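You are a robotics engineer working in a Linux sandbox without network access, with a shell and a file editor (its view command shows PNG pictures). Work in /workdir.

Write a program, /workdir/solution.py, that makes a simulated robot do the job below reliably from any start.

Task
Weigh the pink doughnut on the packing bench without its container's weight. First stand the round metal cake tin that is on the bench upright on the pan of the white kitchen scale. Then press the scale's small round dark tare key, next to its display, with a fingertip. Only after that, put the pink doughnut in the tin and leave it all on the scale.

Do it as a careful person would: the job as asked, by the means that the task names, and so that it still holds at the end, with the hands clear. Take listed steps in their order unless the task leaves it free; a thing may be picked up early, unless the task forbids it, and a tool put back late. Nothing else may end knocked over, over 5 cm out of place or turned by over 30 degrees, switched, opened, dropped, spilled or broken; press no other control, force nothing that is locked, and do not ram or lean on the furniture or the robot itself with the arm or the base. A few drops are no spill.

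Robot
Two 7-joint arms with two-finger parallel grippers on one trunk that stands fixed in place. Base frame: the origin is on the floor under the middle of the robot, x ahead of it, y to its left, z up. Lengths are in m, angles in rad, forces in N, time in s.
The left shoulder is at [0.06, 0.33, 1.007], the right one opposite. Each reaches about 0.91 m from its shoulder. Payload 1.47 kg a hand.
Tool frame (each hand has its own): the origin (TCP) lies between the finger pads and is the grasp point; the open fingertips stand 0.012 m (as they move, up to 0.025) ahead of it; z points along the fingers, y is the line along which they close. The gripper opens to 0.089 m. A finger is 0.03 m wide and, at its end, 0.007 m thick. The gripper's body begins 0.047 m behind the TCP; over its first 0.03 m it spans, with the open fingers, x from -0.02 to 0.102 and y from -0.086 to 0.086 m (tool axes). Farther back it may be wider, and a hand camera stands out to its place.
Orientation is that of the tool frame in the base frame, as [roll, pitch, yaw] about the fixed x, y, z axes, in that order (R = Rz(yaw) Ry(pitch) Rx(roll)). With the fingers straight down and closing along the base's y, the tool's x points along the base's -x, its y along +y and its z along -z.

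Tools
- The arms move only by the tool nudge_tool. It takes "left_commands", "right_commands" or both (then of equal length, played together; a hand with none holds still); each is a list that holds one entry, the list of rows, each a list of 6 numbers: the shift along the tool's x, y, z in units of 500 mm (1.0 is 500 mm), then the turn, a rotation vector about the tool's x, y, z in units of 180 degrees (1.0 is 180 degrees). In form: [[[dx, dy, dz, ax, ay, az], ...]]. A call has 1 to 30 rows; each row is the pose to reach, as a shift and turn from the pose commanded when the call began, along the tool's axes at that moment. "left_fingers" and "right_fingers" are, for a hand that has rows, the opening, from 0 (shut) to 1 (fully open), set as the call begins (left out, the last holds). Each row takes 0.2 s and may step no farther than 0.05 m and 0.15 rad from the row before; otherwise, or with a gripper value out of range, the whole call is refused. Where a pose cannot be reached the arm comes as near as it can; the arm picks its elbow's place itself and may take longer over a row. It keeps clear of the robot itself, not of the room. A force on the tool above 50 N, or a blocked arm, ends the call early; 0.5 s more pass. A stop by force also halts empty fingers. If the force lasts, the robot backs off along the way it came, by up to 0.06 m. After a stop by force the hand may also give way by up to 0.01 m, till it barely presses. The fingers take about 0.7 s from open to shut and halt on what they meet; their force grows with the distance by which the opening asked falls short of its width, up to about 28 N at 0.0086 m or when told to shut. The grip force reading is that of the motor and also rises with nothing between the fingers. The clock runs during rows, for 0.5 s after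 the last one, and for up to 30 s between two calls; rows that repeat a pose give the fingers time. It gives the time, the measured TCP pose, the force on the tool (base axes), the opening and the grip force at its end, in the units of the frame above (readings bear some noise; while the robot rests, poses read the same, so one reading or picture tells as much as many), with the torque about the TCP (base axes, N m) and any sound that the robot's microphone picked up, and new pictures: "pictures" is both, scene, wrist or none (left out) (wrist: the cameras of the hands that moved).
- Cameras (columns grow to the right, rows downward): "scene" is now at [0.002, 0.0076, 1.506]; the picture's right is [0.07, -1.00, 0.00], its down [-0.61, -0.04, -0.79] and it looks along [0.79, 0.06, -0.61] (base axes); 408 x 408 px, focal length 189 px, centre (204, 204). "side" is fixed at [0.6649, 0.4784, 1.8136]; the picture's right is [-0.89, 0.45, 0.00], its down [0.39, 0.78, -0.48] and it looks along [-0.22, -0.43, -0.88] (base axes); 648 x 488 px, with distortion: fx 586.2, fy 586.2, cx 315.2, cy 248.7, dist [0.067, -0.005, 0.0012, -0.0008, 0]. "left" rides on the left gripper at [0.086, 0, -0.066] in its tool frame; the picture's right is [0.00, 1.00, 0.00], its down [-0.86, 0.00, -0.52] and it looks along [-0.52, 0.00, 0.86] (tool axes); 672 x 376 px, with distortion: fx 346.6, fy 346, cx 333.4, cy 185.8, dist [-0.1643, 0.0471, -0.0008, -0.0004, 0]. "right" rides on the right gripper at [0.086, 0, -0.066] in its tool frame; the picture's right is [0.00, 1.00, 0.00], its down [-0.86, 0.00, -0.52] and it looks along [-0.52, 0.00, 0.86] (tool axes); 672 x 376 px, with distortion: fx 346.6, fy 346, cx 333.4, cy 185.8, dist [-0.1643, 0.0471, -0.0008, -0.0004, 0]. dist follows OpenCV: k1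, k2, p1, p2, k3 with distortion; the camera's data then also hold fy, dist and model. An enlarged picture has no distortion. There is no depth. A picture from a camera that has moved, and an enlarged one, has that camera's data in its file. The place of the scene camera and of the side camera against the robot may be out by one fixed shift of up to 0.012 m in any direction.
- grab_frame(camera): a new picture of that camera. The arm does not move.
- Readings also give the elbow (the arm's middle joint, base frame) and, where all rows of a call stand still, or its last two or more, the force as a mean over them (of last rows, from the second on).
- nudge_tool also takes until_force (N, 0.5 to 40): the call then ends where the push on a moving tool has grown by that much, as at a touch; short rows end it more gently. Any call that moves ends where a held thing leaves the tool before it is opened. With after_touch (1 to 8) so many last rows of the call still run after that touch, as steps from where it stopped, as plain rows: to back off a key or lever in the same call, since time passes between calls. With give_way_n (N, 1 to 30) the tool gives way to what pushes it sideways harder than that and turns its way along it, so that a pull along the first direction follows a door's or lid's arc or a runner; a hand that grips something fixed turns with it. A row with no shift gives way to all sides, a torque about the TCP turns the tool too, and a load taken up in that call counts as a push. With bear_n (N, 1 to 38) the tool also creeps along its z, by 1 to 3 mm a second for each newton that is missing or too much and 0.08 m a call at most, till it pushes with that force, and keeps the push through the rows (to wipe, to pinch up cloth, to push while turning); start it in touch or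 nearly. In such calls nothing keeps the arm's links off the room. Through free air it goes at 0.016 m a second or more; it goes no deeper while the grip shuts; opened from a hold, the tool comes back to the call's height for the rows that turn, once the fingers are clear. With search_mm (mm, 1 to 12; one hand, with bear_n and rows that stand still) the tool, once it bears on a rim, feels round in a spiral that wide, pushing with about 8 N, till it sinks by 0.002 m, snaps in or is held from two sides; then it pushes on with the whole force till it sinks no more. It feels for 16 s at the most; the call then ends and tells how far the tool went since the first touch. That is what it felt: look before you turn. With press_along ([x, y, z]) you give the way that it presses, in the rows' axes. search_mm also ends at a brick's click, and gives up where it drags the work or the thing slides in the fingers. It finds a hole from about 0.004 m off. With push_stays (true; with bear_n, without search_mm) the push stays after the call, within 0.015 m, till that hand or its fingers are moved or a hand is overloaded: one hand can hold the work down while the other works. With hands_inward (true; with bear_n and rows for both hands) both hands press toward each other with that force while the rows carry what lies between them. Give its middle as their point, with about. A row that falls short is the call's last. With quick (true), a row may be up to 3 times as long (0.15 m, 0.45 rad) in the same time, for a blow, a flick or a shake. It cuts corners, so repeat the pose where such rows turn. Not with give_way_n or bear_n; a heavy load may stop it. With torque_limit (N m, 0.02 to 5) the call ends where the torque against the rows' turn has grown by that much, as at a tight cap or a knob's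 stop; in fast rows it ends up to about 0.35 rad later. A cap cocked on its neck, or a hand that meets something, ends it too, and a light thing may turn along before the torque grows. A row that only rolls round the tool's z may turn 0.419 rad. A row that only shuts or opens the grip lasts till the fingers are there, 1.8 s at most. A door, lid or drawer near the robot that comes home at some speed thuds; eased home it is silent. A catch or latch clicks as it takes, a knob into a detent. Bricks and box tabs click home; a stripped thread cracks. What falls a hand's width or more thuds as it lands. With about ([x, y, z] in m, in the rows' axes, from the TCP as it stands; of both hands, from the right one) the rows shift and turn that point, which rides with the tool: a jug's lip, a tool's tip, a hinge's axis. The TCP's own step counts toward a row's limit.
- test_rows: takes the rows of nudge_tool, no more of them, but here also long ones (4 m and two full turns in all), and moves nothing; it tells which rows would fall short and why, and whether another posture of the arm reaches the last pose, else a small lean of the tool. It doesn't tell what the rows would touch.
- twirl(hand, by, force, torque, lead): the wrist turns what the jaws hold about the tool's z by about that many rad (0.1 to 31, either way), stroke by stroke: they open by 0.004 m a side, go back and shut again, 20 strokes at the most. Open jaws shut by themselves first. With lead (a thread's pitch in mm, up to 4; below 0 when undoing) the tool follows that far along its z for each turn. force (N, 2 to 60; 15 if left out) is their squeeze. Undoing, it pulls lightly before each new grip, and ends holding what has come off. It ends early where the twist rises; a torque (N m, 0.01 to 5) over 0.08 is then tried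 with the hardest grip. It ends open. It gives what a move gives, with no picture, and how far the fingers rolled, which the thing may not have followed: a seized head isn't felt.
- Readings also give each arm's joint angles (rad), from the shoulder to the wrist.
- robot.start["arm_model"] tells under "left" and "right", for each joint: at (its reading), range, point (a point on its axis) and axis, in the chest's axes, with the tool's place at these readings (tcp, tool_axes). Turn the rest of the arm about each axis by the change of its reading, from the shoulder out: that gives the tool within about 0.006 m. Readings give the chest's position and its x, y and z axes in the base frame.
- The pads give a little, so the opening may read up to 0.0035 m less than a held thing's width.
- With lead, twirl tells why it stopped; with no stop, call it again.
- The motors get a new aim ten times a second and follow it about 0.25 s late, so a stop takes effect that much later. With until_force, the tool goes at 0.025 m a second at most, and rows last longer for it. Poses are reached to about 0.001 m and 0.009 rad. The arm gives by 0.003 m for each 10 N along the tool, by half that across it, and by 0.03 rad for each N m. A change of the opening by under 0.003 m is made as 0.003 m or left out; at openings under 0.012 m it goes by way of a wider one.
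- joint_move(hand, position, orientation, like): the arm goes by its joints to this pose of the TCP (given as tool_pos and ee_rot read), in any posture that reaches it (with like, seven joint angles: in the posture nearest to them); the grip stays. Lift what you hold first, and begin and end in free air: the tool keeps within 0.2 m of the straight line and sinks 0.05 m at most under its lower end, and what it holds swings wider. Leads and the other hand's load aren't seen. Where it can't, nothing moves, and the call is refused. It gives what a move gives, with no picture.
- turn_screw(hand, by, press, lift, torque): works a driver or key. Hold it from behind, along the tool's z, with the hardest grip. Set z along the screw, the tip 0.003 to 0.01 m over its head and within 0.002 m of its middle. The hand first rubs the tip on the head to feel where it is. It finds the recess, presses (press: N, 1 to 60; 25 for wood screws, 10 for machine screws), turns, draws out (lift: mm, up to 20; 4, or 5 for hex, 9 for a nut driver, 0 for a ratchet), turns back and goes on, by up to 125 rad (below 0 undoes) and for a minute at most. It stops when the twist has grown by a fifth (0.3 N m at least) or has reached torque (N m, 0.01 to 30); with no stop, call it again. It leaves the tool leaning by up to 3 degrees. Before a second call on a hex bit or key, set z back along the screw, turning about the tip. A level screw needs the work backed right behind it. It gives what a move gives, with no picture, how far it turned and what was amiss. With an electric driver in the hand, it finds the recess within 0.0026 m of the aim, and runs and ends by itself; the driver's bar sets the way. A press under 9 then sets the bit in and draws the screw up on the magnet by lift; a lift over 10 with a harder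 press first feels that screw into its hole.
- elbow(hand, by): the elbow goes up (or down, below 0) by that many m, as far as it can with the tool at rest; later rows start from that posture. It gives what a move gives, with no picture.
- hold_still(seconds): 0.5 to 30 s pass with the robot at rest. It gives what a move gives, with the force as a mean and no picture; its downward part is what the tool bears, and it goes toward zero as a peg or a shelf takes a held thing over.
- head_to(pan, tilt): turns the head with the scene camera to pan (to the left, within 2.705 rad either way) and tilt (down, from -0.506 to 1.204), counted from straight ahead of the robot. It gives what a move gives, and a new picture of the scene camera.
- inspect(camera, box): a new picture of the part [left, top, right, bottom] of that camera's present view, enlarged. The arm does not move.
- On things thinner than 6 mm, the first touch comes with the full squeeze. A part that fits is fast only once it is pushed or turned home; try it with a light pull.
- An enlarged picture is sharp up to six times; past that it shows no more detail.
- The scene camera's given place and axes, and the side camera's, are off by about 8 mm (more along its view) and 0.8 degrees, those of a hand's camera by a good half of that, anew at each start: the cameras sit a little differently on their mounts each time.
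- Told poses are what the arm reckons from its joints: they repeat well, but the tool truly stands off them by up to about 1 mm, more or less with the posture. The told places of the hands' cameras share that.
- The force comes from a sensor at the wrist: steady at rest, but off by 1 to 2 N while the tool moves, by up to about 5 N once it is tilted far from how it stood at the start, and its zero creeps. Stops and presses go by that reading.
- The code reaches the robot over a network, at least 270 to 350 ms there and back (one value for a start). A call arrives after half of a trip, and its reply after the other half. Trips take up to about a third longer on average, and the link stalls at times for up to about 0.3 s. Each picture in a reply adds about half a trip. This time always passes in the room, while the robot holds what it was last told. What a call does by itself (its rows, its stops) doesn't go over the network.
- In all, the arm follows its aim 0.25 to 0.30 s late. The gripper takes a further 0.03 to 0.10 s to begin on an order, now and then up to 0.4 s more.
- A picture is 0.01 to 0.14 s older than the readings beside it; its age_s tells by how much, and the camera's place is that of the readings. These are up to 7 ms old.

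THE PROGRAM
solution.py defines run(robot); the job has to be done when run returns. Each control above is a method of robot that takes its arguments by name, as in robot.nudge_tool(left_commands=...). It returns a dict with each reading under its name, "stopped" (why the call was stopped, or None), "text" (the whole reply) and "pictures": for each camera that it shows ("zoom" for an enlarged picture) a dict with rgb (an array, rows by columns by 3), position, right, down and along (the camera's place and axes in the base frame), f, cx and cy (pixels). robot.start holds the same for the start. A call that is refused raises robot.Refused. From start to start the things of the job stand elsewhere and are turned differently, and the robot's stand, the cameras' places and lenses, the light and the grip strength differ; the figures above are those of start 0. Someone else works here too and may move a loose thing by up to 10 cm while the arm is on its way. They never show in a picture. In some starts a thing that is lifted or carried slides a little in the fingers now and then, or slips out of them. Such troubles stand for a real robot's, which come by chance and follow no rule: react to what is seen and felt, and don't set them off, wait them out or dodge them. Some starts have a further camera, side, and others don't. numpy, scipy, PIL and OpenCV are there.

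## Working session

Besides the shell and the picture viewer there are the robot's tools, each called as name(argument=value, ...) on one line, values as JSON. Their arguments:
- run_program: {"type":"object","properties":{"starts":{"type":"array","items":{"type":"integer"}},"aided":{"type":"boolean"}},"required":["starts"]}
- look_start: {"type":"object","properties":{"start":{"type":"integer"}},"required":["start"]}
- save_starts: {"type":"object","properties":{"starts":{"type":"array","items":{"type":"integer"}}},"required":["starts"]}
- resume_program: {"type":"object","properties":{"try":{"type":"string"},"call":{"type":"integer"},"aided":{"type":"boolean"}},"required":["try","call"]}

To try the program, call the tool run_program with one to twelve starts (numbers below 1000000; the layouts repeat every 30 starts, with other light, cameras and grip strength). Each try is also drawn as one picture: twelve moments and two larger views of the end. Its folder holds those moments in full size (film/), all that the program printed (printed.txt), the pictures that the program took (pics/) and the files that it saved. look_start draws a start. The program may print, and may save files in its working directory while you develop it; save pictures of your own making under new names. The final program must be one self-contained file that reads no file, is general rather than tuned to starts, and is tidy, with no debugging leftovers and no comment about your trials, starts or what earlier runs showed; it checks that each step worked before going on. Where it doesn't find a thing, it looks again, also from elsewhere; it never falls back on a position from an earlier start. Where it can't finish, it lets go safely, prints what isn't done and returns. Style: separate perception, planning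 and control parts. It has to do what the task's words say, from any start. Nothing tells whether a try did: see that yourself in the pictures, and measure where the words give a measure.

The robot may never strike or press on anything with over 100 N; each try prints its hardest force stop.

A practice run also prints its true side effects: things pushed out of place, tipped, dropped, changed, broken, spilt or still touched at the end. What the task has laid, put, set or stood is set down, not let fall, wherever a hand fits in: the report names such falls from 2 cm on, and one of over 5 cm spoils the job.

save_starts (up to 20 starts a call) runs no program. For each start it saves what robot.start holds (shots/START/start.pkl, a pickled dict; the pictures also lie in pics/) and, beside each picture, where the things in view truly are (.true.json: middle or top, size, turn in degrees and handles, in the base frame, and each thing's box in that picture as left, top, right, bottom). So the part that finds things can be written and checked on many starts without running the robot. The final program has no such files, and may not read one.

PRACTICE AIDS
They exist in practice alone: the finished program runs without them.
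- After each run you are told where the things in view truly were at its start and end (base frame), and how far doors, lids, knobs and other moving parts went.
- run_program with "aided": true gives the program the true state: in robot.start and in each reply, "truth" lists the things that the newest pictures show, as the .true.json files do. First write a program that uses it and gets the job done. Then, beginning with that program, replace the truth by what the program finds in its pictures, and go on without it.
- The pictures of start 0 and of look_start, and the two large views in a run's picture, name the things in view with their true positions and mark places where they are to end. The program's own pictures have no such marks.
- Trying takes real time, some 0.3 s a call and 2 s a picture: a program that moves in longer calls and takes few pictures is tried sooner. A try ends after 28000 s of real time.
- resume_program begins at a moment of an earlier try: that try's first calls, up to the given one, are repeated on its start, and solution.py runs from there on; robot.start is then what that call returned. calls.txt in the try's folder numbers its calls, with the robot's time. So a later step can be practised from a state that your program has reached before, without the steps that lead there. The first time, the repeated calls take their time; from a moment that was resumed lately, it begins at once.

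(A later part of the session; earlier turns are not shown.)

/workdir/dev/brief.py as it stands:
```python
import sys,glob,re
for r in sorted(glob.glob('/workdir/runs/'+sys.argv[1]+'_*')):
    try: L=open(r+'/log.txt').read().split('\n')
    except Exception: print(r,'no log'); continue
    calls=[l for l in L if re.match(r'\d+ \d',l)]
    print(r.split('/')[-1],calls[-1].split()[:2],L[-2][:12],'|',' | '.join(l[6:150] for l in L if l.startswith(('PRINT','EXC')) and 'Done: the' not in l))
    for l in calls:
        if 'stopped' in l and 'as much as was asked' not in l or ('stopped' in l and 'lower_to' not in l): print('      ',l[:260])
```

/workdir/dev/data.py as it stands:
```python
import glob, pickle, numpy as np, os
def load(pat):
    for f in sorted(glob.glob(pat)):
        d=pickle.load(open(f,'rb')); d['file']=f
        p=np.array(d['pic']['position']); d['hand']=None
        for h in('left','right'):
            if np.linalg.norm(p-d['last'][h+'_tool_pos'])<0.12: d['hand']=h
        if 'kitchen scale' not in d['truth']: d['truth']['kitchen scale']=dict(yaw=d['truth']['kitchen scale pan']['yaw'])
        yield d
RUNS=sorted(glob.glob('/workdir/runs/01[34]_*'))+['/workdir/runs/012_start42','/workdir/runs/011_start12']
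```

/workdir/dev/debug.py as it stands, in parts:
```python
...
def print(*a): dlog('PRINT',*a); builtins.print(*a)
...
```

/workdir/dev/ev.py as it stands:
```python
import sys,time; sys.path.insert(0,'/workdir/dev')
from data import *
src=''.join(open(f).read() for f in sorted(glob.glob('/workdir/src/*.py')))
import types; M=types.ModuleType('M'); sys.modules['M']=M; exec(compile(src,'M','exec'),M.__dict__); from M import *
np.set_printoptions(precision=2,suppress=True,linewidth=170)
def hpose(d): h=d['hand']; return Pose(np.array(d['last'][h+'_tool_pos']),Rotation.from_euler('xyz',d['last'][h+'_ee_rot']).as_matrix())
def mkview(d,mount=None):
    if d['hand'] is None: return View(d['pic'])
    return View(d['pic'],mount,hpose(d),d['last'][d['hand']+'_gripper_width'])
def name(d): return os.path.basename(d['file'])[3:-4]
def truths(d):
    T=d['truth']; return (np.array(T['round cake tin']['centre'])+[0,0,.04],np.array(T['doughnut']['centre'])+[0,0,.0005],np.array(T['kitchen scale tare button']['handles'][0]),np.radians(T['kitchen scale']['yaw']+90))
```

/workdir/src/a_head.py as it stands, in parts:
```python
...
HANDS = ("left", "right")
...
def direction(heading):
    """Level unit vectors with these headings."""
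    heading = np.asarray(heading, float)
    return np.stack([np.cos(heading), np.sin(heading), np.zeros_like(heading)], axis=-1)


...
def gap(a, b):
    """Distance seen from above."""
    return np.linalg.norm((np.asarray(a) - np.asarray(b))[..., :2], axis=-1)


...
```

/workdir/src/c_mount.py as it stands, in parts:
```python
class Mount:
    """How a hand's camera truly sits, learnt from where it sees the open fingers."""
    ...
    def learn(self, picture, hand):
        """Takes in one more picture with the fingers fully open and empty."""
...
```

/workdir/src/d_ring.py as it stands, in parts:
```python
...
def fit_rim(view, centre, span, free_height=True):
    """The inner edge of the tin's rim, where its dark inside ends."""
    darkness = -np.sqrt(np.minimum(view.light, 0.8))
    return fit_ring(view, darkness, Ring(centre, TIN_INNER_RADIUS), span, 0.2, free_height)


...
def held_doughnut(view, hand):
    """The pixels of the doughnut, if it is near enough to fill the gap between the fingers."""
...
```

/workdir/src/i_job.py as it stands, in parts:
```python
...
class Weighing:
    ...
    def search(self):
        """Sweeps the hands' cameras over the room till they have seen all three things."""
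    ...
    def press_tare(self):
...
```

run_program(starts=[22,23,24,25,26,27,28,29,30,31,32,33], aided=true)

```text
start 22: the program ran to its end; ended at 186 s after 109 calls; force stops 0; side effects: none; picture: runs/017_start22/film.png
truly, at the start (base frame, m): round cake tin middle [0.67, -0.28, 0.89], turned 0.0 degrees; kitchen scale pan top [0.608, -0.01, 0.868], turned -90.0 degrees; kitchen scale tare button middle [0.504, -0.065, 0.869], slid to -0.0 (shut 0.0, open 0.002); doughnut middle [0.77, 0.11, 0.866]; order card middle [0.55, -0.23, 0.85], turned -90.0 degrees
truly, at the end (base frame, m): round cake tin middle [0.613, -0.011, 0.908], turned 28.0 degrees; kitchen scale pan top [0.608, -0.01, 0.868], turned -90.0 degrees; kitchen scale tare button middle [0.504, -0.065, 0.869], slid to -0.0 (shut 0.0, open 0.002); doughnut middle [0.603, -0.005, 0.889]; bread roll middle [0.561, 0.465, 0.877]; order card middle [0.55, -0.38, 0.85], turned -85.0 degrees; bread roll middle [0.68, 0.459, 0.877]; baking tray middle [0.62, 0.35, 0.859], turned 90.0 degrees; doughnut middle [0.68, 0.345, 0.87]; cookie middle [0.565, 0.235, 0.861], turned 0.0 degrees; order card middle [0.55, -0.23, 0.85], turned -90.0 degrees; desk fan vanes middle [0.845, -0.627, 1.115], turned to 0.0 degrees (shut 0.0, open 180.0); sponge middle [0.53, -0.7, 0.866]
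truly, parts that move: kitchen scale tare button slides from 0 (shut) to 2 (open) mm: -0 at the start, -0 to 1.3 on the way, -0 at the end; desk fan vanes turns from 0 (shut) to 180 (open) degrees: 0 at the start, 0 to 0 on the way, 0 at the end
Done: the doughnut lies in the tin on the tared scale.

start 23: the program ran to its end; ended at 149 s after 89 calls; force stops 0; side effects: none; picture: runs/017_start23/film.png
truly, at the start (base frame, m): round cake tin middle [0.67, -0.28, 0.89], turned 0.0 degrees; kitchen scale pan top [0.608, -0.01, 0.868], turned -90.0 degrees; kitchen scale tare button middle [0.504, -0.065, 0.869], slid to -0.0 (shut 0.0, open 0.002); doughnut middle [0.77, 0.11, 0.866]; cookie middle [0.565, 0.235, 0.861], turned 0.0 degrees; order card middle [0.55, -0.23, 0.85], turned -90.0 degrees; kitchen scale middle [0.59, -0.01, 0.859], turned -90.0 degrees; order card middle [0.55, -0.38, 0.85], turned -85.0 degrees
truly, at the end (base frame, m): round cake tin middle [0.61, -0.009, 0.908], turned 28.0 degrees; kitchen scale pan top [0.608, -0.01, 0.868], turned -90.0 degrees; kitchen scale tare button middle [0.504, -0.065, 0.869], slid to -0.0 (shut 0.0, open 0.002); doughnut middle [0.602, -0.004, 0.889]; bread roll middle [0.561, 0.465, 0.877]; order card middle [0.55, -0.38, 0.85], turned -85.0 degrees; bread roll middle [0.68, 0.459, 0.877]; baking tray middle [0.62, 0.35, 0.859], turned 90.0 degrees; doughnut middle [0.68, 0.345, 0.87]; cookie middle [0.565, 0.235, 0.861], turned 0.0 degrees; order card middle [0.55, -0.23, 0.85], turned -90.0 degrees; desk fan vanes middle [0.845, -0.627, 1.115], turned to 0.0 degrees (shut 0.0, open 180.0); sponge middle [0.53, -0.7, 0.866]
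truly, parts that move: kitchen scale tare button slides from 0 (shut) to 2 (open) mm: -0 at the start, -0 to 1.3 on the way, -0 at the end; desk fan speed dial turns from 0 (shut) to 120 (open) degrees: 0 at the start, 0 to 0 on the way, 0 at the end; desk fan vanes turns from 0 (shut) to 180 (open) degrees: 0 at the start, 0 to 0 on the way, 0 at the end
Setback: the fingers did not close on the tin's wall.
Done: the doughnut lies in the tin on the tared scale.

start 24: the program ran to its end; ended at 126 s after 72 calls; force stops 0; side effects: none; picture: runs/017_start24/film.png
truly, at the start (base frame, m): round cake tin middle [0.67, -0.28, 0.89], turned 0.0 degrees; kitchen scale pan top [0.608, -0.01, 0.868], turned -90.0 degrees; kitchen scale tare button middle [0.504, -0.065, 0.869], slid to -0.0 (shut 0.0, open 0.002); doughnut middle [0.77, 0.11, 0.866]; order card middle [0.55, -0.23, 0.85], turned -90.0 degrees; order card middle [0.55, -0.38, 0.85], turned -85.0 degrees
truly, at the end (base frame, m): round cake tin middle [0.61, -0.008, 0.908], turned 24.0 degrees; kitchen scale pan top [0.608, -0.01, 0.868], turned -90.0 degrees; kitchen scale tare button middle [0.504, -0.065, 0.869], slid to -0.0 (shut 0.0, open 0.002); doughnut middle [0.601, -0.003, 0.889]; bread roll middle [0.561, 0.465, 0.877]; order card middle [0.55, -0.38, 0.85], turned -85.0 degrees; bread roll middle [0.68, 0.459, 0.877]; baking tray middle [0.62, 0.35, 0.859], turned 90.0 degrees; doughnut middle [0.68, 0.345, 0.87]; cookie middle [0.565, 0.235, 0.861], turned 0.0 degrees; order card middle [0.55, -0.23, 0.85], turned -90.0 degrees; desk fan vanes middle [0.845, -0.627, 1.115], turned to 0.0 degrees (shut 0.0, open 180.0); sponge middle [0.53, -0.7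, 0.866]
truly, parts that move: kitchen scale tare button slides from 0 (shut) to 2 (open) mm: -0 at the start, -0 to 1.3 on the way, -0 at the end; desk fan speed dial turns from 0 (shut) to 120 (open) degrees: 0 at the start, 0 to 0 on the way, 0 at the end; desk fan vanes turns from 0 (shut) to 180 (open) degrees: 0 at the start, 0 to 0 on the way, 0 at the end
Done: the doughnut lies in the tin on the tared scale.

start 25: the program ran to its end; ended at 120 s after 71 calls; force stops 0; side effects: none; picture: runs/017_start25/film.png
truly, at the start (base frame, m): round cake tin middle [0.67, -0.28, 0.89], turned 0.0 degrees; kitchen scale pan top [0.608, -0.01, 0.868], turned -90.0 degrees; kitchen scale tare button middle [0.504, -0.065, 0.869], slid to -0.0 (shut 0.0, open 0.002); doughnut middle [0.77, 0.11, 0.866]; kitchen scale middle [0.59, -0.01, 0.859], turned -90.0 degrees; cookie middle [0.565, 0.235, 0.861], turned 0.0 degrees; order card middle [0.55, -0.23, 0.85], turned -90.0 degrees
truly, at the end (base frame, m): round cake tin middle [0.611, -0.01, 0.908], turned 27.0 degrees; kitchen scale pan top [0.608, -0.01, 0.868], turned -90.0 degrees; kitchen scale tare button middle [0.504, -0.065, 0.869], slid to -0.0 (shut 0.0, open 0.002); doughnut middle [0.604, -0.005, 0.889]; bread roll middle [0.561, 0.465, 0.877]; order card middle [0.55, -0.38, 0.85], turned -85.0 degrees; bread roll middle [0.68, 0.459, 0.877]; baking tray middle [0.62, 0.35, 0.859], turned 90.0 degrees; doughnut middle [0.68, 0.345, 0.87]; cookie middle [0.565, 0.235, 0.861], turned 0.0 degrees; desk fan vanes middle [0.845, -0.627, 1.115], turned to 0.0 degrees (shut 0.0, open 180.0); order card middle [0.55, -0.23, 0.85], turned -90.0 degrees; sponge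 middle [0.53, -0.7, 0.866]
truly, parts that move: kitchen scale tare button slides from 0 (shut) to 2 (open) mm: -0 at the start, -0 to 1.3 on the way, -0 at the end; desk fan speed dial turns from 0 (shut) to 120 (open) degrees: 0 at the start, 0 to 0 on the way, 0 at the end; desk fan vanes turns from 0 (shut) to 180 (open) degrees: 0 at the start, 0 to 0 on the way, 0 at the end
Done: the doughnut lies in the tin on the tared scale.

start 26: the program ran to its end; ended at 128 s after 74 calls; force stops 0; side effects: none; picture: runs/017_start26/film.png
truly, at the start (base frame, m): round cake tin middle [0.67, -0.23, 0.89], turned 0.0 degrees; kitchen scale pan top [0.608, 0.04, 0.868], turned -90.0 degrees; kitchen scale tare button middle [0.504, -0.015, 0.869], slid to -0.0 (shut 0.0, open 0.002); doughnut middle [0.77, 0.16, 0.866]; sponge middle [0.53, -0.65, 0.866]; cookie middle [0.565, 0.285, 0.861], turned 0.0 degrees; kitchen scale middle [0.59, 0.04, 0.859], turned -90.0 degrees
truly, at the end (base frame, m): round cake tin middle [0.612, 0.045, 0.908], turned 21.0 degrees; kitchen scale pan top [0.608, 0.04, 0.868], turned -90.0 degrees; kitchen scale tare button middle [0.504, -0.015, 0.869], slid to -0.0 (shut 0.0, open 0.002); doughnut middle [0.603, 0.049, 0.889]; bread roll middle [0.561, 0.515, 0.877]; order card middle [0.55, -0.33, 0.85], turned -85.0 degrees; baking tray middle [0.62, 0.4, 0.859], turned 90.0 degrees; cookie middle [0.565, 0.285, 0.861], turned 0.0 degrees; bread roll middle [0.68, 0.509, 0.877]; doughnut middle [0.68, 0.395, 0.87]; desk fan vanes middle [0.845, -0.577, 1.115], turned to 0.0 degrees (shut 0.0, open 180.0); sponge middle [0.53, -0.65, 0.866]; cookie middle [0.675, 0.285, 0.861], turned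 70.0 degrees
truly, parts that move: kitchen scale tare button slides from 0 (shut) to 2 (open) mm: -0 at the start, -0 to 1.4 on the way, -0 at the end; spray bottle trigger turns from 0 (shut) to 20 (open) degrees: -0 at the start, -0 to -0 on the way, -0 at the end; desk fan speed dial turns from 0 (shut) to 120 (open) degrees: 0 at the start, 0 to 0 on the way, 0 at the end; desk fan vanes turns from 0 (shut) to 180 (open) degrees: 0 at the start, 0 to 0 on the way, 0 at the end
Done: the doughnut lies in the tin on the tared scale.

start 27: the program ran to its end; ended at 128 s after 72 calls; force stops 0; side effects: none; picture: runs/017_start27/film.png
truly, at the start (base frame, m): round cake tin middle [0.67, -0.28, 0.89], turned 0.0 degrees; kitchen scale pan top [0.608, -0.01, 0.868], turned -90.0 degrees; kitchen scale tare button middle [0.504, -0.065, 0.869], slid to -0.0 (shut 0.0, open 0.002); doughnut middle [0.77, 0.11, 0.866]; kitchen scale middle [0.59, -0.01, 0.859], turned -90.0 degrees; cookie middle [0.565, 0.235, 0.861], turned 0.0 degrees; order card middle [0.55, -0.23, 0.85], turned -90.0 degrees; cookie middle [0.675, 0.235, 0.861], turned 70.0 degrees
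truly, at the end (base frame, m): round cake tin middle [0.607, -0.008, 0.908], turned 26.0 degrees; kitchen scale pan top [0.608, -0.01, 0.868], turned -90.0 degrees; kitchen scale tare button middle [0.504, -0.065, 0.869], slid to -0.0 (shut 0.0, open 0.002); doughnut middle [0.597, -0.002, 0.889]; bread roll middle [0.561, 0.465, 0.877]; order card middle [0.55, -0.38, 0.85], turned -85.0 degrees; bread roll middle [0.68, 0.459, 0.877]; baking tray middle [0.62, 0.35, 0.859], turned 90.0 degrees; doughnut middle [0.68, 0.345, 0.87]; cookie middle [0.565, 0.235, 0.861], turned 0.0 degrees; desk fan vanes middle [0.845, -0.627, 1.115], turned to 0.0 degrees (shut 0.0, open 180.0); order card middle [0.55, -0.23, 0.85], turned -90.0 degrees; sponge middle [0.53, -0.7, 0.866]
truly, parts that move: kitchen scale tare button slides from 0 (shut) to 2 (open) mm: -0 at the start, -0 to 1.3 on the way, -0 at the end; desk fan vanes turns from 0 (shut) to 180 (open) degrees: 0 at the start, 0 to 0 on the way, 0 at the end
Done: the doughnut lies in the tin on the tared scale.

start 28: the program ran to its end; ended at 127 s after 71 calls; force stops 0; side effects: none; picture: runs/017_start28/film.png
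truly, at the start (base frame, m): round cake tin middle [0.77, -0.28, 0.89], turned 0.0 degrees; kitchen scale pan top [0.708, -0.01, 0.868], turned -90.0 degrees; kitchen scale tare button middle [0.604, -0.065, 0.869], slid to -0.0 (shut 0.0, open 0.002); doughnut middle [0.87, 0.11, 0.866]
truly, at the end (base frame, m): round cake tin middle [0.705, -0.009, 0.908], turned 24.0 degrees; kitchen scale pan top [0.708, -0.01, 0.868], turned -90.0 degrees; kitchen scale tare button middle [0.604, -0.065, 0.869], slid to -0.0 (shut 0.0, open 0.002); doughnut middle [0.694, -0.004, 0.889]; bread roll middle [0.661, 0.465, 0.877]; order card middle [0.65, -0.38, 0.85], turned -85.0 degrees; baking tray middle [0.72, 0.35, 0.859], turned 90.0 degrees; cookie middle [0.665, 0.235, 0.861], turned 0.0 degrees
truly, parts that move: kitchen scale tare button slides from 0 (shut) to 2 (open) mm: -0 at the start, -0 to 1.4 on the way, -0 at the end; spray bottle trigger turns from 0 (shut) to 20 (open) degrees: -0 at the start, -0 to -0 on the way, -0 at the end; desk fan speed dial turns from 0 (shut) to 120 (open) degrees: 0 at the start, 0 to 0 on the way, 0 at the end; desk fan vanes turns from 0 (shut) to 180 (open) degrees: 0 at the start, 0 to 0 on the way, 0 at the end
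Done: the doughnut lies in the tin on the tared scale.

start 29: the program ran to its end; ended at 126 s after 72 calls; force stops 0; side effects: none; picture: runs/017_start29/film.png
truly, at the start (base frame, m): round cake tin middle [0.67, -0.28, 0.89], turned 0.0 degrees; kitchen scale pan top [0.608, -0.01, 0.868], turned -90.0 degrees; kitchen scale tare button middle [0.504, -0.065, 0.869], slid to -0.0 (shut 0.0, open 0.002); doughnut middle [0.77, 0.11, 0.866]; cookie middle [0.565, 0.235, 0.861], turned 0.0 degrees; kitchen scale middle [0.59, -0.01, 0.859], turned -90.0 degrees; order card middle [0.55, -0.23, 0.85], turned -90.0 degrees; cookie middle [0.675, 0.235, 0.861], turned 70.0 degrees; baking tray middle [0.62, 0.35, 0.859], turned 90.0 degrees
truly, at the end (base frame, m): round cake tin middle [0.608, -0.009, 0.908], turned 27.0 degrees; kitchen scale pan top [0.608, -0.01, 0.868], turned -90.0 degrees; kitchen scale tare button middle [0.504, -0.065, 0.869], slid to -0.0 (shut 0.0, open 0.002); doughnut middle [0.599, -0.003, 0.889]; bread roll middle [0.561, 0.465, 0.877]; order card middle [0.55, -0.38, 0.85], turned -85.0 degrees; bread roll middle [0.68, 0.459, 0.877]; baking tray middle [0.62, 0.35, 0.859], turned 90.0 degrees; doughnut middle [0.68, 0.345, 0.87]; cookie middle [0.565, 0.235, 0.861], turned 0.0 degrees; order card middle [0.55, -0.23, 0.85], turned -90.0 degrees; desk fan vanes middle [0.845, -0.627, 1.115], turned to 0.0 degrees (shut 0.0, open 180.0); sponge middle [0.53, -0.7, 0.866]
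truly, parts that move: kitchen scale tare button slides from 0 (shut) to 2 (open) mm: -0 at the start, -0 to 1.3 on the way, -0 at the end; desk fan speed dial turns from 0 (shut) to 120 (open) degrees: 0 at the start, 0 to 0 on the way, 0 at the end; desk fan vanes turns from 0 (shut) to 180 (open) degrees: 0 at the start, 0 to 0 on the way, 0 at the end
Done: the doughnut lies in the tin on the tared scale.

start 30: the program ran to its end; ended at 128 s after 71 calls; force stops 0; side effects: none; picture: runs/017_start30/film.png
truly, at the start (base frame, m): round cake tin middle [0.67, -0.28, 0.89], turned 0.0 degrees; kitchen scale pan top [0.608, -0.01, 0.868], turned -90.0 degrees; kitchen scale tare button middle [0.504, -0.065, 0.869], slid to -0.0 (shut 0.0, open 0.002); doughnut middle [0.77, 0.11, 0.866]; kitchen scale middle [0.59, -0.01, 0.859], turned -90.0 degrees; cookie middle [0.565, 0.235, 0.861], turned 0.0 degrees; order card middle [0.55, -0.23, 0.85], turned -90.0 degrees; cookie middle [0.675, 0.235, 0.861], turned 70.0 degrees; order card middle [0.55, -0.38, 0.85], turned -85.0 degrees; baking tray middle [0.62, 0.35, 0.859], turned 90.0 degrees; doughnut middle [0.68, 0.345, 0.87]
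truly, at the end (base frame, m): round cake tin middle [0.611, -0.009, 0.908], turned 26.0 degrees; kitchen scale pan top [0.608, -0.01, 0.868], turned -90.0 degrees; kitchen scale tare button middle [0.504, -0.065, 0.869], slid to -0.0 (shut 0.0, open 0.002); doughnut middle [0.603, -0.004, 0.889]; bread roll middle [0.561, 0.465, 0.877]; order card middle [0.55, -0.38, 0.85], turned -85.0 degrees; bread roll middle [0.68, 0.459, 0.877]; baking tray middle [0.62, 0.35, 0.859], turned 90.0 degrees; doughnut middle [0.68, 0.345, 0.87]; cookie middle [0.565, 0.235, 0.861], turned 0.0 degrees; order card middle [0.55, -0.23, 0.85], turned -90.0 degrees; desk fan vanes middle [0.845, -0.627, 1.115], turned to 0.0 degrees (shut 0.0, open 180.0); sponge middle [0.53, -0.7, 0.866]
truly, parts that move: kitchen scale tare button slides from 0 (shut) to 2 (open) mm: -0 at the start, -0 to 1.3 on the way, -0 at the end; desk fan vanes turns from 0 (shut) to 180 (open) degrees: 0 at the start, 0 to 0 on the way, 0 at the end
Done: the doughnut lies in the tin on the tared scale.

start 31: the program ran to its end; ended at 162 s after 96 calls; force stops 0; side effects: none; picture: runs/017_start31/film.png
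truly, at the start (base frame, m): round cake tin middle [0.67, -0.33, 0.89], turned 0.0 degrees; kitchen scale pan top [0.608, -0.06, 0.868], turned -90.0 degrees; kitchen scale tare button middle [0.504, -0.115, 0.869], slid to -0.0 (shut 0.0, open 0.002); doughnut middle [0.77, 0.06, 0.866]; cookie middle [0.565, 0.185, 0.861], turned 0.0 degrees; kitchen scale middle [0.59, -0.06, 0.859], turned -90.0 degrees; cookie middle [0.675, 0.185, 0.861], turned 70.0 degrees
truly, at the end (base frame, m): round cake tin middle [0.606, -0.056, 0.908], turned 28.0 degrees; kitchen scale pan top [0.608, -0.06, 0.868], turned -90.0 degrees; kitchen scale tare button middle [0.504, -0.115, 0.869], slid to -0.0 (shut 0.0, open 0.002); doughnut middle [0.598, -0.048, 0.889]; bread roll middle [0.561, 0.415, 0.877]; order card middle [0.55, -0.43, 0.85], turned -85.0 degrees; bread roll middle [0.68, 0.409, 0.877]; order card middle [0.55, -0.28, 0.85], turned -90.0 degrees; baking tray middle [0.62, 0.3, 0.859], turned 90.0 degrees; doughnut middle [0.68, 0.295, 0.87]; cookie middle [0.565, 0.185, 0.861], turned 0.0 degrees
truly, parts that move: kitchen scale tare button slides from 0 (shut) to 2 (open) mm: -0 at the start, -0 to 1.3 on the way, -0 at the end
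Done: the doughnut lies in the tin on the tared scale.

start 32: the program ran to its end; ended at 123 s after 71 calls; force stops 0; side effects: none; picture: runs/017_start32/film.png
truly, at the start (base frame, m): round cake tin middle [0.67, -0.38, 0.89], turned 0.0 degrees; kitchen scale pan top [0.608, -0.11, 0.868], turned -90.0 degrees; kitchen scale tare button middle [0.504, -0.165, 0.869], slid to -0.0 (shut 0.0, open 0.002); doughnut middle [0.77, 0.01, 0.866]; sponge middle [0.53, -0.8, 0.866]
truly, at the end (base frame, m): round cake tin middle [0.608, -0.109, 0.908], turned 29.0 degrees; kitchen scale pan top [0.608, -0.11, 0.868], turned -90.0 degrees; kitchen scale tare button middle [0.504, -0.165, 0.869], slid to -0.0 (shut 0.0, open 0.002); doughnut middle [0.598, -0.113, 0.889]; bread roll middle [0.561, 0.365, 0.877]; order card middle [0.55, -0.48, 0.85], turned -85.0 degrees; order card middle [0.55, -0.33, 0.85], turned -90.0 degrees; bread roll middle [0.68, 0.359, 0.877]; baking tray middle [0.62, 0.25, 0.859], turned 90.0 degrees; doughnut middle [0.68, 0.245, 0.87]
truly, parts that move: kitchen scale tare button slides from 0 (shut) to 2 (open) mm: -0 at the start, -0 to 1.5 on the way, -0 at the end; desk fan speed dial turns from 0 (shut) to 120 (open) degrees: 0 at the start, 0 to 0 on the way, 0 at the end
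Done: the doughnut lies in the tin on the tared scale.

start 33: the program ran to its end; ended at 121 s after 71 calls; force stops 0; side effects: none; picture: runs/017_start33/film.png
truly, at the start (base frame, m): round cake tin middle [0.67, -0.28, 0.89], turned 0.0 degrees; kitchen scale pan top [0.608, -0.01, 0.868], turned -90.0 degrees; kitchen scale tare button middle [0.504, -0.065, 0.869], slid to -0.0 (shut 0.0, open 0.002); doughnut middle [0.77, 0.11, 0.866]; kitchen scale middle [0.59, -0.01, 0.859], turned -90.0 degrees; cookie middle [0.565, 0.235, 0.861], turned 0.0 degrees; order card middle [0.55, -0.23, 0.85], turned -90.0 degrees; order card middle [0.55, -0.38, 0.85], turned -85.0 degrees
truly, at the end (base frame, m): round cake tin middle [0.611, -0.01, 0.908], turned 26.0 degrees; kitchen scale pan top [0.608, -0.01, 0.868], turned -90.0 degrees; kitchen scale tare button middle [0.504, -0.065, 0.869], slid to -0.0 (shut 0.0, open 0.002); doughnut middle [0.603, -0.007, 0.889]; bread roll middle [0.561, 0.465, 0.877]; order card middle [0.55, -0.38, 0.85], turned -85.0 degrees; bread roll middle [0.68, 0.459, 0.877]; baking tray middle [0.62, 0.35, 0.859], turned 90.0 degrees; doughnut middle [0.68, 0.345, 0.87]; cookie middle [0.565, 0.235, 0.861], turned 0.0 degrees; order card middle [0.55, -0.23, 0.85], turned -90.0 degrees; desk fan vanes middle [0.845, -0.627, 1.115], turned to 0.0 degrees (shut 0.0, open 180.0); sponge middle [0.53, -0.7, 0.866]
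truly, parts that move: kitchen scale tare button slides from 0 (shut) to 2 (open) mm: -0 at the start, -0 to 1.3 on the way, -0 at the end; desk fan vanes turns from 0 (shut) to 180 (open) degrees: 0 at the start, 0 to 0 on the way, 0 at the end
Done: the doughnut lies in the tin on the tared scale.
```

```bash
cd /workdir; python dev/brief.py 017; for s in 22 31; do echo == $s; grep -v -e ' pic ' -e 'test {' runs/017_start$s/log.txt | sed -e 's/F \[.*\] w/w/' -e 's/np.float64//; s/array//' | cut -c1-130 | sed -n '/hanging\|carry_tin/,$p' | head -60; done
```

```text
017_start22 ['109', '186.0'] bench 0.8519 | 
017_start23 ['89', '148.5'] bench 0.8494 | Setback: the fingers did not close on the tin's wall.
017_start24 ['72', '126.2'] bench 0.8515 | 
017_start25 ['71', '120.0'] bench 0.8484 | 
017_start26 ['74', '128.3'] bench 0.8502 | 
017_start27 ['72', '127.6'] bench 0.8499 | 
017_start28 ['71', '127.0'] bench 0.8509 | 
017_start29 ['72', '125.9'] bench 0.8499 | 
017_start30 ['71', '128.1'] bench 0.8501 | 
017_start31 ['96', '161.8'] bench 0.8521 | 
017_start32 ['71', '122.3'] bench 0.8496 | 
017_start33 ['71', '121.3'] bench 0.8485 | 
== 22
26 44.2 r move<carry_tin<stand_tin_on_pan 4 [0.6734, -0.3447, 0.9724] w 0.0092   
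   ## round cake tin ([0.669, -0.28, 0.943], 1, 0.0, None)
    fit_rim (([ 0.6699, -0.2817,  0.9855]), (0.31))
28 48.3 r move<carry_tin<stand_tin_on_pan 12 [0.6397, -0.0637, 0.9717] w 0.0092   
   ## round cake tin ([0.609, -0.007, 0.942], 1, 26.0, None)
    fit_rim (([ 0.6097, -0.0087,  0.9858]), (0.3))
   ## round cake tin ([0.609, -0.007, 0.943], 1, 26.0, None)
    find_scale (([ 0.5033, -0.0577,  0.8729]), (357.9))
31 53.4 r feel<lower_to_contact<set_down_tin 21 [0.6403, -0.0644, 0.9387] w 0.0092 stopped in row 14 (right hand): the force on th
32 55.1 r set_fingers<let_go<set_down_tin 3 [0.6403, -0.0644, 0.9387] w 0.0383   
33 56.9 r move<let_go<set_down_tin 4 [0.6401, -0.0636, 1.0082] w 0.0383   
34 59.0 r move<travel<look_for 5 [0.5317, -0.0425, 1.0998] w 0.0888   
   ## round cake tin ([0.609, -0.008, 0.908], 0, 26.0, None)
    find_scale (([ 0.5052, -0.0628,  0.8729]), (0.6))
    find_tin [ 0.6093 -0.007   0.9497]
    find_doughnut None
    shows_zero False
    key_presses [([0.54, 0.54]), array([0.39, 0.54])]
37 62.5 r move<travel<press_tare 4 [0.4719, -0.0834, 0.9825] w 0.0   
   ## round cake tin ([0.579, -0.013, 0.908], 0, 26.0, None)
    find_scale (([ 0.5047, -0.0641,  0.8729]), (3.2))
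39 64.7 r move<press_tare 3 [0.5048, -0.0639, 0.9122] w 0.0   
40 67.1 r feel<lower_to_contact<press_tare 7 [0.5049, -0.0642, 0.8981] w 0.0 stopped in row 7 (right hand): the force on the tool 
41 68.8 r move<press_tare 4 [0.4706, -0.0829, 0.9805] w 0.0   
   ## round cake tin ([0.581, -0.011, 0.908], 0, 26.0, None)
    shows_zero True
44 74.9 r move<travel<park 12 [0.474, -0.4374, 1.2167] w 0.0   
45 78.5 l move<travel<look_for 12 [0.5299, 0.0004, 1.0994] w 0.0888   
    find_scale None
47 81.0 l move<travel<look_for 3 [0.4981, 0.0239, 1.1892] w 0.0888   
    find_scale (([ 0.5079, -0.0654,  0.8729]), (-0.2))
    find_tin [ 0.584  -0.0118  0.9478]
    find_doughnut [0.7777 0.1113 0.8617]
    shows_zero False
    find_scale (([ 0.5036, -0.0578,  0.8729]), (358.0))
50 85.3 l move<travel<scan 3 [0.5731, -0.0388, 1.1526] w 0.0888   
52 88.0 l move<travel<scan 2 [0.6113, 0.0197, 1.1509] w 0.0888   
54 90.2 l move<travel<scan 2 [0.5624, 0.0096, 1.1513] w 0.0888   
    find_tin [ 0.5831 -0.0116  0.9476]
    tin_transfers [([-0.58,  0.5 ]), array([-0.58,  0.5 ])]
57 95.2 l move<travel<grip_tin 5 [0.6156, 0.0434, 1.0054] w 0.0375   
    find_tin [ 0.5822 -0.0116  0.9479]
59 97.0 l move<grip_tin<stand_tin_on_pan 1 [0.615, 0.0434, 0.9811] w 0.0375   
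60 99.9 l feel<grip_tin<stand_tin_on_pan 6 [0.6146, 0.0443, 0.9353] w 0.0375   
61 101.8 l set_fingers<grip_tin<stand_tin_on_pan 3 [0.6149, 0.0446, 0.9359] w 0.0097   
62 103.1 l move<carry_tin<stand_tin_on_pan 2 [0.6154, 0.0442, 0.9648] w 0.0097   
   ## round cake tin ([0.583, -0.012, 0.937], 1, 27.0, None)
    fit_rim (([ 0.5835, -0.0117,  0.9783]), (0.33))
64 105.1 l move<carry_tin<stand_tin_on_pan 2 [0.6436, 0.0457, 0.9645] w 0.0097   
   ## round cake tin ([0.612, -0.011, 0.938], 1, 28.0, None)
    fit_rim (([ 0.613 , -0.0102,  0.9798]), (0.32))
    find_scale (([ 0.5035, -0.0577,  0.8729]), (357.7))
67 109.8 l feel<lower_to_contact<set_down_tin 19 [0.644, 0.0453, 0.936] w 0.0097 stopped in row 13 (left hand): the force on the t
68 111.7 l set_fingers<let_go<set_down_tin 3 [0.644, 0.0453, 0.936] w 0.0375   
69 113.4 l move<let_go<set_down_tin 4 [0.643, 0.0456, 1.0063] w 0.0375   
70 115.4 l move<travel<look_for 5 [0.5361, -0.0036, 1.099] w 0.0888   
   ## round cake tin ([0.613, -0.011, 0.908], 0, 28.0, None)
    find_scale (([ 0.5065, -0.065 ,  0.8729]), (0.5))
    find_tin [ 0.6139 -0.0116  0.9489]
    find_doughnut [0.7748 0.1113 0.8651]
== 31
26 45.3 r move<carry_tin<stand_tin_on_pan 4 [0.6678, -0.3952, 0.9758] w 0.0096   
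   ## round cake tin ([0.671, -0.331, 0.947], 1, -1.0, None)
    fit_rim (([ 0.672 , -0.333 ,  0.9891]), (0.28))
28 49.2 r move<carry_tin<stand_tin_on_pan 12 [0.6324, -0.1168, 0.9765] w 0.0096   
   ## round cake tin ([0.606, -0.057, 0.947], 1, 26.0, None)
    fit_rim (([ 0.6075, -0.0587,  0.9888]), (0.29))
   ## round cake tin ([0.606, -0.058, 0.947], 1, 26.0, None)
    find_scale (([ 0.5304, -0.1173,  0.8732]), (358.3))
31 51.9 r move<carry_tin<stand_tin_on_pan 2 [0.6612, -0.1223, 0.9766] w 0.0096   
32 55.9 r feel<lower_to_contact<set_down_tin 23 [0.6613, -0.1232, 0.9385] w 0.0096 stopped in row 16 (right hand): the force on th
33 57.6 r set_fingers<let_go<set_down_tin 3 [0.6613, -0.1232, 0.9385] w 0.0376   
34 59.3 r move<let_go<set_down_tin 4 [0.6607, -0.1224, 1.0082] w 0.0376   
35 61.3 r move<travel<look_for 5 [0.5569, -0.0952, 1.0999] w 0.0888   
   ## round cake tin ([0.635, -0.065, 0.908], 0, 26.0, None)
    find_scale (([ 0.5036, -0.1122,  0.8732]), (1.2))
    find_tin [ 0.634  -0.0633  0.9492]
    find_doughnut None
    shows_zero False
    find_scale (([ 0.5303, -0.1171,  0.8732]), (358.6))
38 65.7 r move<travel<scan 3 [0.6348, -0.0927, 1.1513] w 0.0888   
40 68.5 r move<travel<scan 2 [0.6043, -0.0302, 1.1519] w 0.0888   
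42 71.4 r move<travel<scan 2 [0.5887, -0.0763, 1.1514] w 0.0888   
    find_tin [ 0.6337 -0.0629  0.949 ]
    tin_transfers [([0.44, 0.5 ]), array([0.44, 0.5 ])]
45 76.4 r move<travel<grip_tin 5 [0.6585, -0.1232, 1.006] w 0.038   
    find_tin [ 0.6354 -0.0648  0.9508]
47 78.2 r move<grip_tin<stand_tin_on_pan 1 [0.6598, -0.125, 0.9839] w 0.038   
48 80.9 r feel<grip_tin<stand_tin_on_pan 6 [0.6602, -0.1242, 0.9392] w 0.038   
49 82.8 r set_fingers<grip_tin<stand_tin_on_pan 3 [0.6605, -0.1245, 0.9389] w 0.0096   
50 84.0 r move<carry_tin<stand_tin_on_pan 2 [0.6595, -0.1244, 0.9649] w 0.0096   
   ## round cake tin ([0.636, -0.065, 0.935], 0, 25.0, None)
    fit_rim (([ 0.6369, -0.0662,  0.9775]), (0.29))
52 85.8 r move<carry_tin<stand_tin_on_pan 2 [0.633, -0.1141, 0.9654] w 0.0096   
   ## round cake tin ([0.607, -0.055, 0.936], 1, 28.0, None)
    fit_rim (([ 0.6083, -0.0558,  0.9777]), (0.28))
    find_scale (([ 0.5304, -0.1171,  0.8732]), (358.1))
55 90.3 r feel<lower_to_contact<set_down_tin 19 [0.6333, -0.114, 0.9389] w 0.0096 stopped in row 11 (right hand): the force on the
56 92.1 r set_fingers<let_go<set_down_tin 3 [0.6333, -0.114, 0.9389] w 0.0376   
57 93.8 r move<let_go<set_down_tin 4 [0.6326, -0.1145, 1.0084] w 0.0376   
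58 95.7 r move<travel<look_for 5 [0.5274, -0.0888, 1.099] w 0.0888   
   ## round cake tin ([0.606, -0.056, 0.908], 0, 28.0, None)
    find_scale (([ 0.5035, -0.1125,  0.8732]), (0.5))
    find_tin [ 0.6057 -0.055   0.9482]
    find_doughnut None
    shows_zero False
    key_presses [([0.46, 0.54]), array([0.31, 0.54])]
61 99.1 r move<travel<press_tare 4 [0.4687, -0.1291, 0.9823] w 0.0   
    find_scale (([ 0.5039, -0.1143,  0.8732]), (-0.2))
63 101.4 r move<press_tare 3 [0.5045, -0.1131, 0.9128] w 0.0   
64 103.7 r feel<lower_to_contact<press_tare 7 [0.504, -0.1139, 0.8986] w 0.0 stopped in row 7 (right hand): the force on the tool 
65 105.4 r move<press_tare 4 [0.4679, -0.1302, 0.9804] w 0.0   
    shows_zero True
68 111.3 r move<travel<park 11 [0.4782, -0.4368, 1.2173] w 0.0   
69 115.6 l move<travel<look_for 13 [0.5327, -0.0495, 1.0985] w 0.0888   
    find_scale (([ 0.5043, -0.1141,  0.8732]), (0.4))
    find_tin [ 0.6061 -0.0556  0.9469]
    find_doughnut [0.7732 0.0627 0.8616]
    shows_zero True
71 119.2 l move<travel<scan 7 [0.757, 0.0316, 1.0413] w 0.0888   
73 122.1 l move<travel<scan 2 [0.7815, 0.0957, 1.04] w 0.0888   
```

```bash
cd /workdir; cat > dev/stat.py <<'E'
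import sys,glob,re,ast
for r in sorted(sum((glob.glob('/workdir/runs/'+a+'_*') for a in sys.argv[1:]),[])):
    L=open(r+'/log.txt').read().split('\n'); out=[]; 
    for i,l in enumerate(L):
        if re.match(r'\d+ \d',l) and ('set_fingers<grip_tin' in l or 'move<carry_tin' in l): out.append(re.search(r'w (\S+)',l).group(1)[4:])
        if 'hanging_tin' in l and '##' in L[i+1]: v=ast.literal_eval(L[i+1][L[i+1].index('('):]); out.append(f't{v[1]}')
        if 'look_past' in l and 'pic' in l and '## doughnut' in L[i+1]:
            v=ast.literal_eval(L[i+1][L[i+1].index('('):]); p=ast.literal_eval(re.search(r'\[.*?\]',L[i-1]).group(0)); out.append('d'+str([round((a-b)*1000) for a,b in zip(v[0],p)]).replace(' ','')+f'{round((v[3]-v[0][2])*1000)}')
        if 'feel<carry_doughnut' in l: out.append('IN'+re.search(r', (\S+)\] F',l).group(1)+('S' if 'stopped' in l else ''))
    print(r.split('/')[-1][4:],' '.join(out))
E
mv dev/stat.py dev/grips.py; python dev/grips.py 015 016 017; cd dev; python - <<'E'
import pickle,cv2,numpy as np
ims=[]
for f in ['017_start22/038_press_tare','017_start22/043_press_tare','017_start24/038_press_tare','016_start21/029_hanging_tin']:
    import glob
    g=glob.glob('/workdir/runs/'+f+'.pkl') or sorted(glob.glob('/workdir/runs/'+f[:12]+'*press_tare.pkl'))
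    ims.append(pickle.load(open(g[0],'rb'))['pic']['rgb'][...,::-1])
cv2.imwrite('/tmp/a.png',np.vstack([np.hstack(ims[:2]),np.hstack(ims[2:])]))
E
```

```text
start1 95 95 t1 95 t1 d[6,-2,-16]20 d[-3,1,-20]33 IN0.9166
start10 96 96 t1 96 t1 d[4,-2,-14]19 d[-4,2,-17]32 IN0.9183
start12 7 7 t0 7 t1 d[1,-2,-15]18 d[-4,2,-19]29 IN0.9186
start13 92 92 t0 92 t1 d[10,1,-15]20 d[-5,-1,-19]43 IN0.92
start14 92 92 t1 92 t1 d[6,-2,-16]19 d[-4,1,-19]34 IN0.917
start15 96 92 t4 92 t6 d[6,-2,-15]19 d[-3,1,-19]33 IN0.9194
start16 84 84 t1 84 t1 d[3,0,-16]19 d[-3,1,-18]28 IN0.9177
start17 97 97 t1 97 t1 d[8,-4,-17]21 d[-2,-1,-23]35 IN0.9239
start18 93 93 t1 8 t4 d[5,-2,-17]19 d[-4,1,-20]33 IN0.919
start19 93 93 t1 93 t1 d[3,3,-15]18 d[-4,-1,-18]33 IN0.9188
start20  76 76 t0 76 t0 d[5,-1,-14]19 d[-2,0,-19]32 IN0.921
start21 84 8 t2 67 t6 67 d[5,-2,-16]20 d[-5,0,-18]33 IN0.9207
start3 91 91 t1 91 t1 d[6,0,-16]19 d[-4,2,-19]34 IN0.9176
start22 92 92 t1 92 t1 97 97 t1 97 t1 d[4,-2,-18]19 d[-3,4,-19]33 IN0.92
start23  96 96 t1 96 t1 d[5,-3,-15]19 d[-5,0,-19]33 IN0.9173
start24 87 87 t1 87 t2 d[4,-2,-16]19 d[-5,2,-20]33 IN0.9197
start25 91 91 t1 91 t1 d[5,1,-16]19 d[-4,3,-18]34 IN0.9157
start26 79 79 t0 72 t5 72 d[5,-2,-13]19 d[-4,2,-19]34 IN0.9184
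start27 92 92 t1 92 t1 d[5,-2,-18]20 d[-4,3,-21]34 IN0.918
start28 92 92 t1 92 t1 d[7,-3,-17]20 d[-2,-1,-20]32 IN0.9218
start29 92 92 t1 92 t1 d[5,1,-16]20 d[-4,2,-19]34 IN0.9179
start30 92 92 t0 92 t1 d[6,-1,-16]19 d[-3,2,-20]33 IN0.9181
start31 96 96 t1 96 t1 96 96 96 t0 96 t1 d[5,-2,-16]19 d[-2,2,-18]32 IN0.9204
start32 92 92 t1 84 t3 d[6,4,-17]19 d[-3,-1,-20]35 IN0.9177
start33 92 92 t1 92 t1 d[5,-2,-16]19 d[-5,1,-20]34 IN0.916
```

View /tmp/a.png

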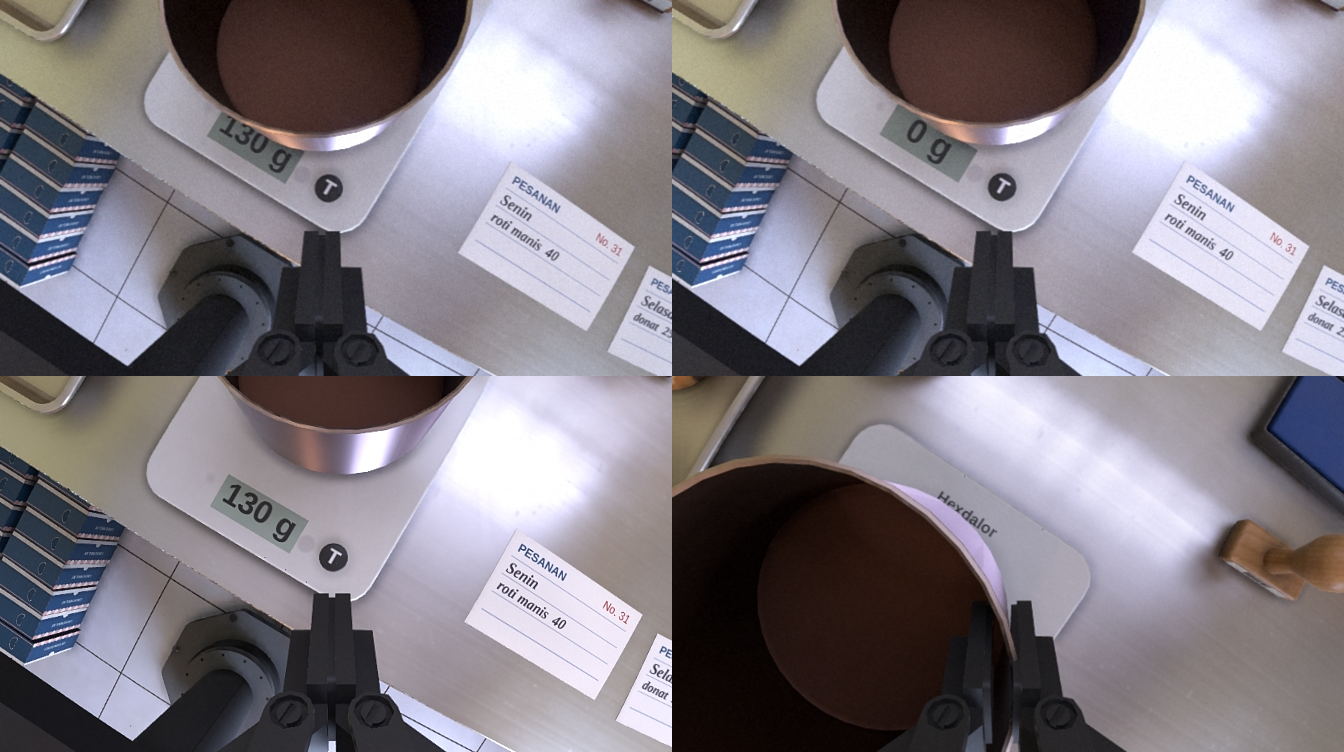

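```bash
cd /workdir/dev; cat > t8.py <<'E'
from ev import *
ims=[]
for r in RUNS:
    MM={h:Mount() for h in HANDS}
    for d in load(r+'/[0-9]*.pkl'):
        h=d['hand']; nm=name(d)
        if h is None: continue
        if d['last'][h+'_gripper_width']>0.0886: MM[h].learn(d['pic'],hpose(d))
        if nm=='dnin':
            tin,dn,key,yaw=truths(d); v=mkview(d,MM[h]); m=held_doughnut(v,hpose(d)); 
            if m is None: print('not held'); continue
            v.hidden|=m
            a=fit_rim(v,tin,0.008,False); b=[fit_rim(v,tin+0.03*direction(t),0.008,False).support for t in range(6)]
            print(r[-10:],(a.centre-tin)*1000,round(a.support,2),np.round(b,2)); ims.append(v.rgb[...,::-1])
cv2.imwrite('/tmp/a.png',np.vstack([np.hstack(ims[:2]),np.hstack(ims[2:4])]))
for r in sorted(glob.glob('/workdir/runs/01[567]_*')):
    MM={h:Mount() for h in HANDS}
    for f in sorted(glob.glob(r+'/*.pkl')):
        if 'press_tare' not in f and 'search' not in f: continue
        d=pickle.load(open(f,'rb')); p=np.array(d['pic']['position']); d['hand']=None
        for h in HANDS:
            if np.linalg.norm(p-d['last'][h+'_tool_pos'])<0.12: d['hand']=h
        h=d['hand']
        if h is None: continue
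        if 'search' in f: MM[h].learn(d['pic'],hpose(d)); continue
        tin=np.array(d['truth']['round cake tin']['centre'])+[0,0,.04]; v=mkview(d,MM[h])
        a=fit_rim(v,tin,0.008,False); b=[fit_rim(v,tin+0.03*direction(t),0.008,False) for t in range(6)]
        print(r[-10:],(a.centre-tin)*1000,round(a.support,2),[(round(x.support,2),int(1000*gap(x.centre,tin+0.03*direction(t)))) for t,x in enumerate(b) if x.support>0]); break
E
python t8.py | sed 's/np.float64//g'
```

```text
013_start0 [ 1.92 -1.63  0.  ] 0.0 [0. 0. 0. 0. 0. 0.]
13_start13 [-1.58 -0.27  0.  ] 0.38 [0. 0. 0. 0. 0. 0.]
013_start2 [ 1.24 -1.71  0.  ] 0.0 [0. 0. 0. 0. 0. 0.]
014_start1 [ 2.49 -1.35  0.  ] 0.0 [0. 0. 0. 0. 0. 0.]
14_start10 [ 1.82 -1.06  0.  ] 0.0 [0. 0. 0. 0. 0. 0.]
14_start11 [ 1.48 -1.37  0.  ] 0.0 [0. 0. 0. 0. 0. 0.]
014_start3 [ 1.76 -0.56  0.  ] 0.0 [0. 0. 0. 0. 0. 0.]
014_start4 [ 2.16 -2.41  0.  ] 0.0 [0. 0. 0. 0. 0. 0.]
014_start5 [ 2.35 -1.46  0.  ] 0.37 [0. 0. 0. 0. 0. 0.]
014_start6 [ 2.21 -1.31  0.  ] 0.43 [0. 0. 0. 0. 0. 0.]
014_start7 [ 1.24 -1.73  0.  ] 0.0 [0. 0. 0. 0. 0. 0.]
014_start8 [ 1.13 -2.27  0.  ] 0.46 [0. 0. 0. 0. 0. 0.]
014_start9 [ 0.74 -0.68  0.  ] 0.0 [0. 0. 0. 0. 0. 0.]
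12_start42 [1.24 0.46 0.  ] 0.0 [0. 0. 0. 0. 0. 0.]
11_start12 [ 0.68 -0.15  0.  ] 0.0 [0. 0. 0. 0. 0. 0.]
015_start1 [-1.77 -0.53  0.  ] 0.29 []
16_start10 [-0.93 -0.68  0.  ] 0.32 []
16_start12 [-0.57 -0.01  0.  ] 0.34 []
16_start13 [ 0.72 -1.93  0.  ] 0.36 []
16_start14 [-1.59  0.14  0.  ] 0.36 []
16_start15 [-0.44  0.11  0.  ] 0.29 []
16_start16 [-0.3  0.1  0. ] 0.43 []
16_start17 [-0.19 -0.44  0.  ] 0.3 []
16_start18 [-0.19 -1.18  0.  ] 0.31 []
16_start19 [-0.58  0.13  0.  ] 0.27 []
16_start20 [-0.4   0.24  0.  ] 0.4 []
16_start21 [0.18 0.79 0.  ] 0.46 []
016_start3 [-1.94 -0.96  0.  ] 0.33 []
17_start22 [ 0.28 -0.63  0.  ] 0.47 []
17_start23 [-0.61 -0.63  0.  ] 0.26 []
17_start24 [-0.02 -1.8   0.  ] 0.28 []
17_start25 [-1.13  0.09  0.  ] 0.3 []
17_start26 [-0.41  0.04  0.  ] 0.43 []
17_start27 [0.22 0.25 0.  ] 0.28 []
17_start28 [-0.58  0.17  0.  ] 0.31 []
17_start29 [-1.61 -0.04  0.  ] 0.3 []
17_start30 [-0.38 -0.25  0.  ] 0.28 []
17_start31 [0.02 0.15 0.  ] 0.32 []
17_start32 [-1.8  -0.14  0.  ] 0.28 []
17_start33 [-2.47  0.44  0.  ] 0.23 []
```

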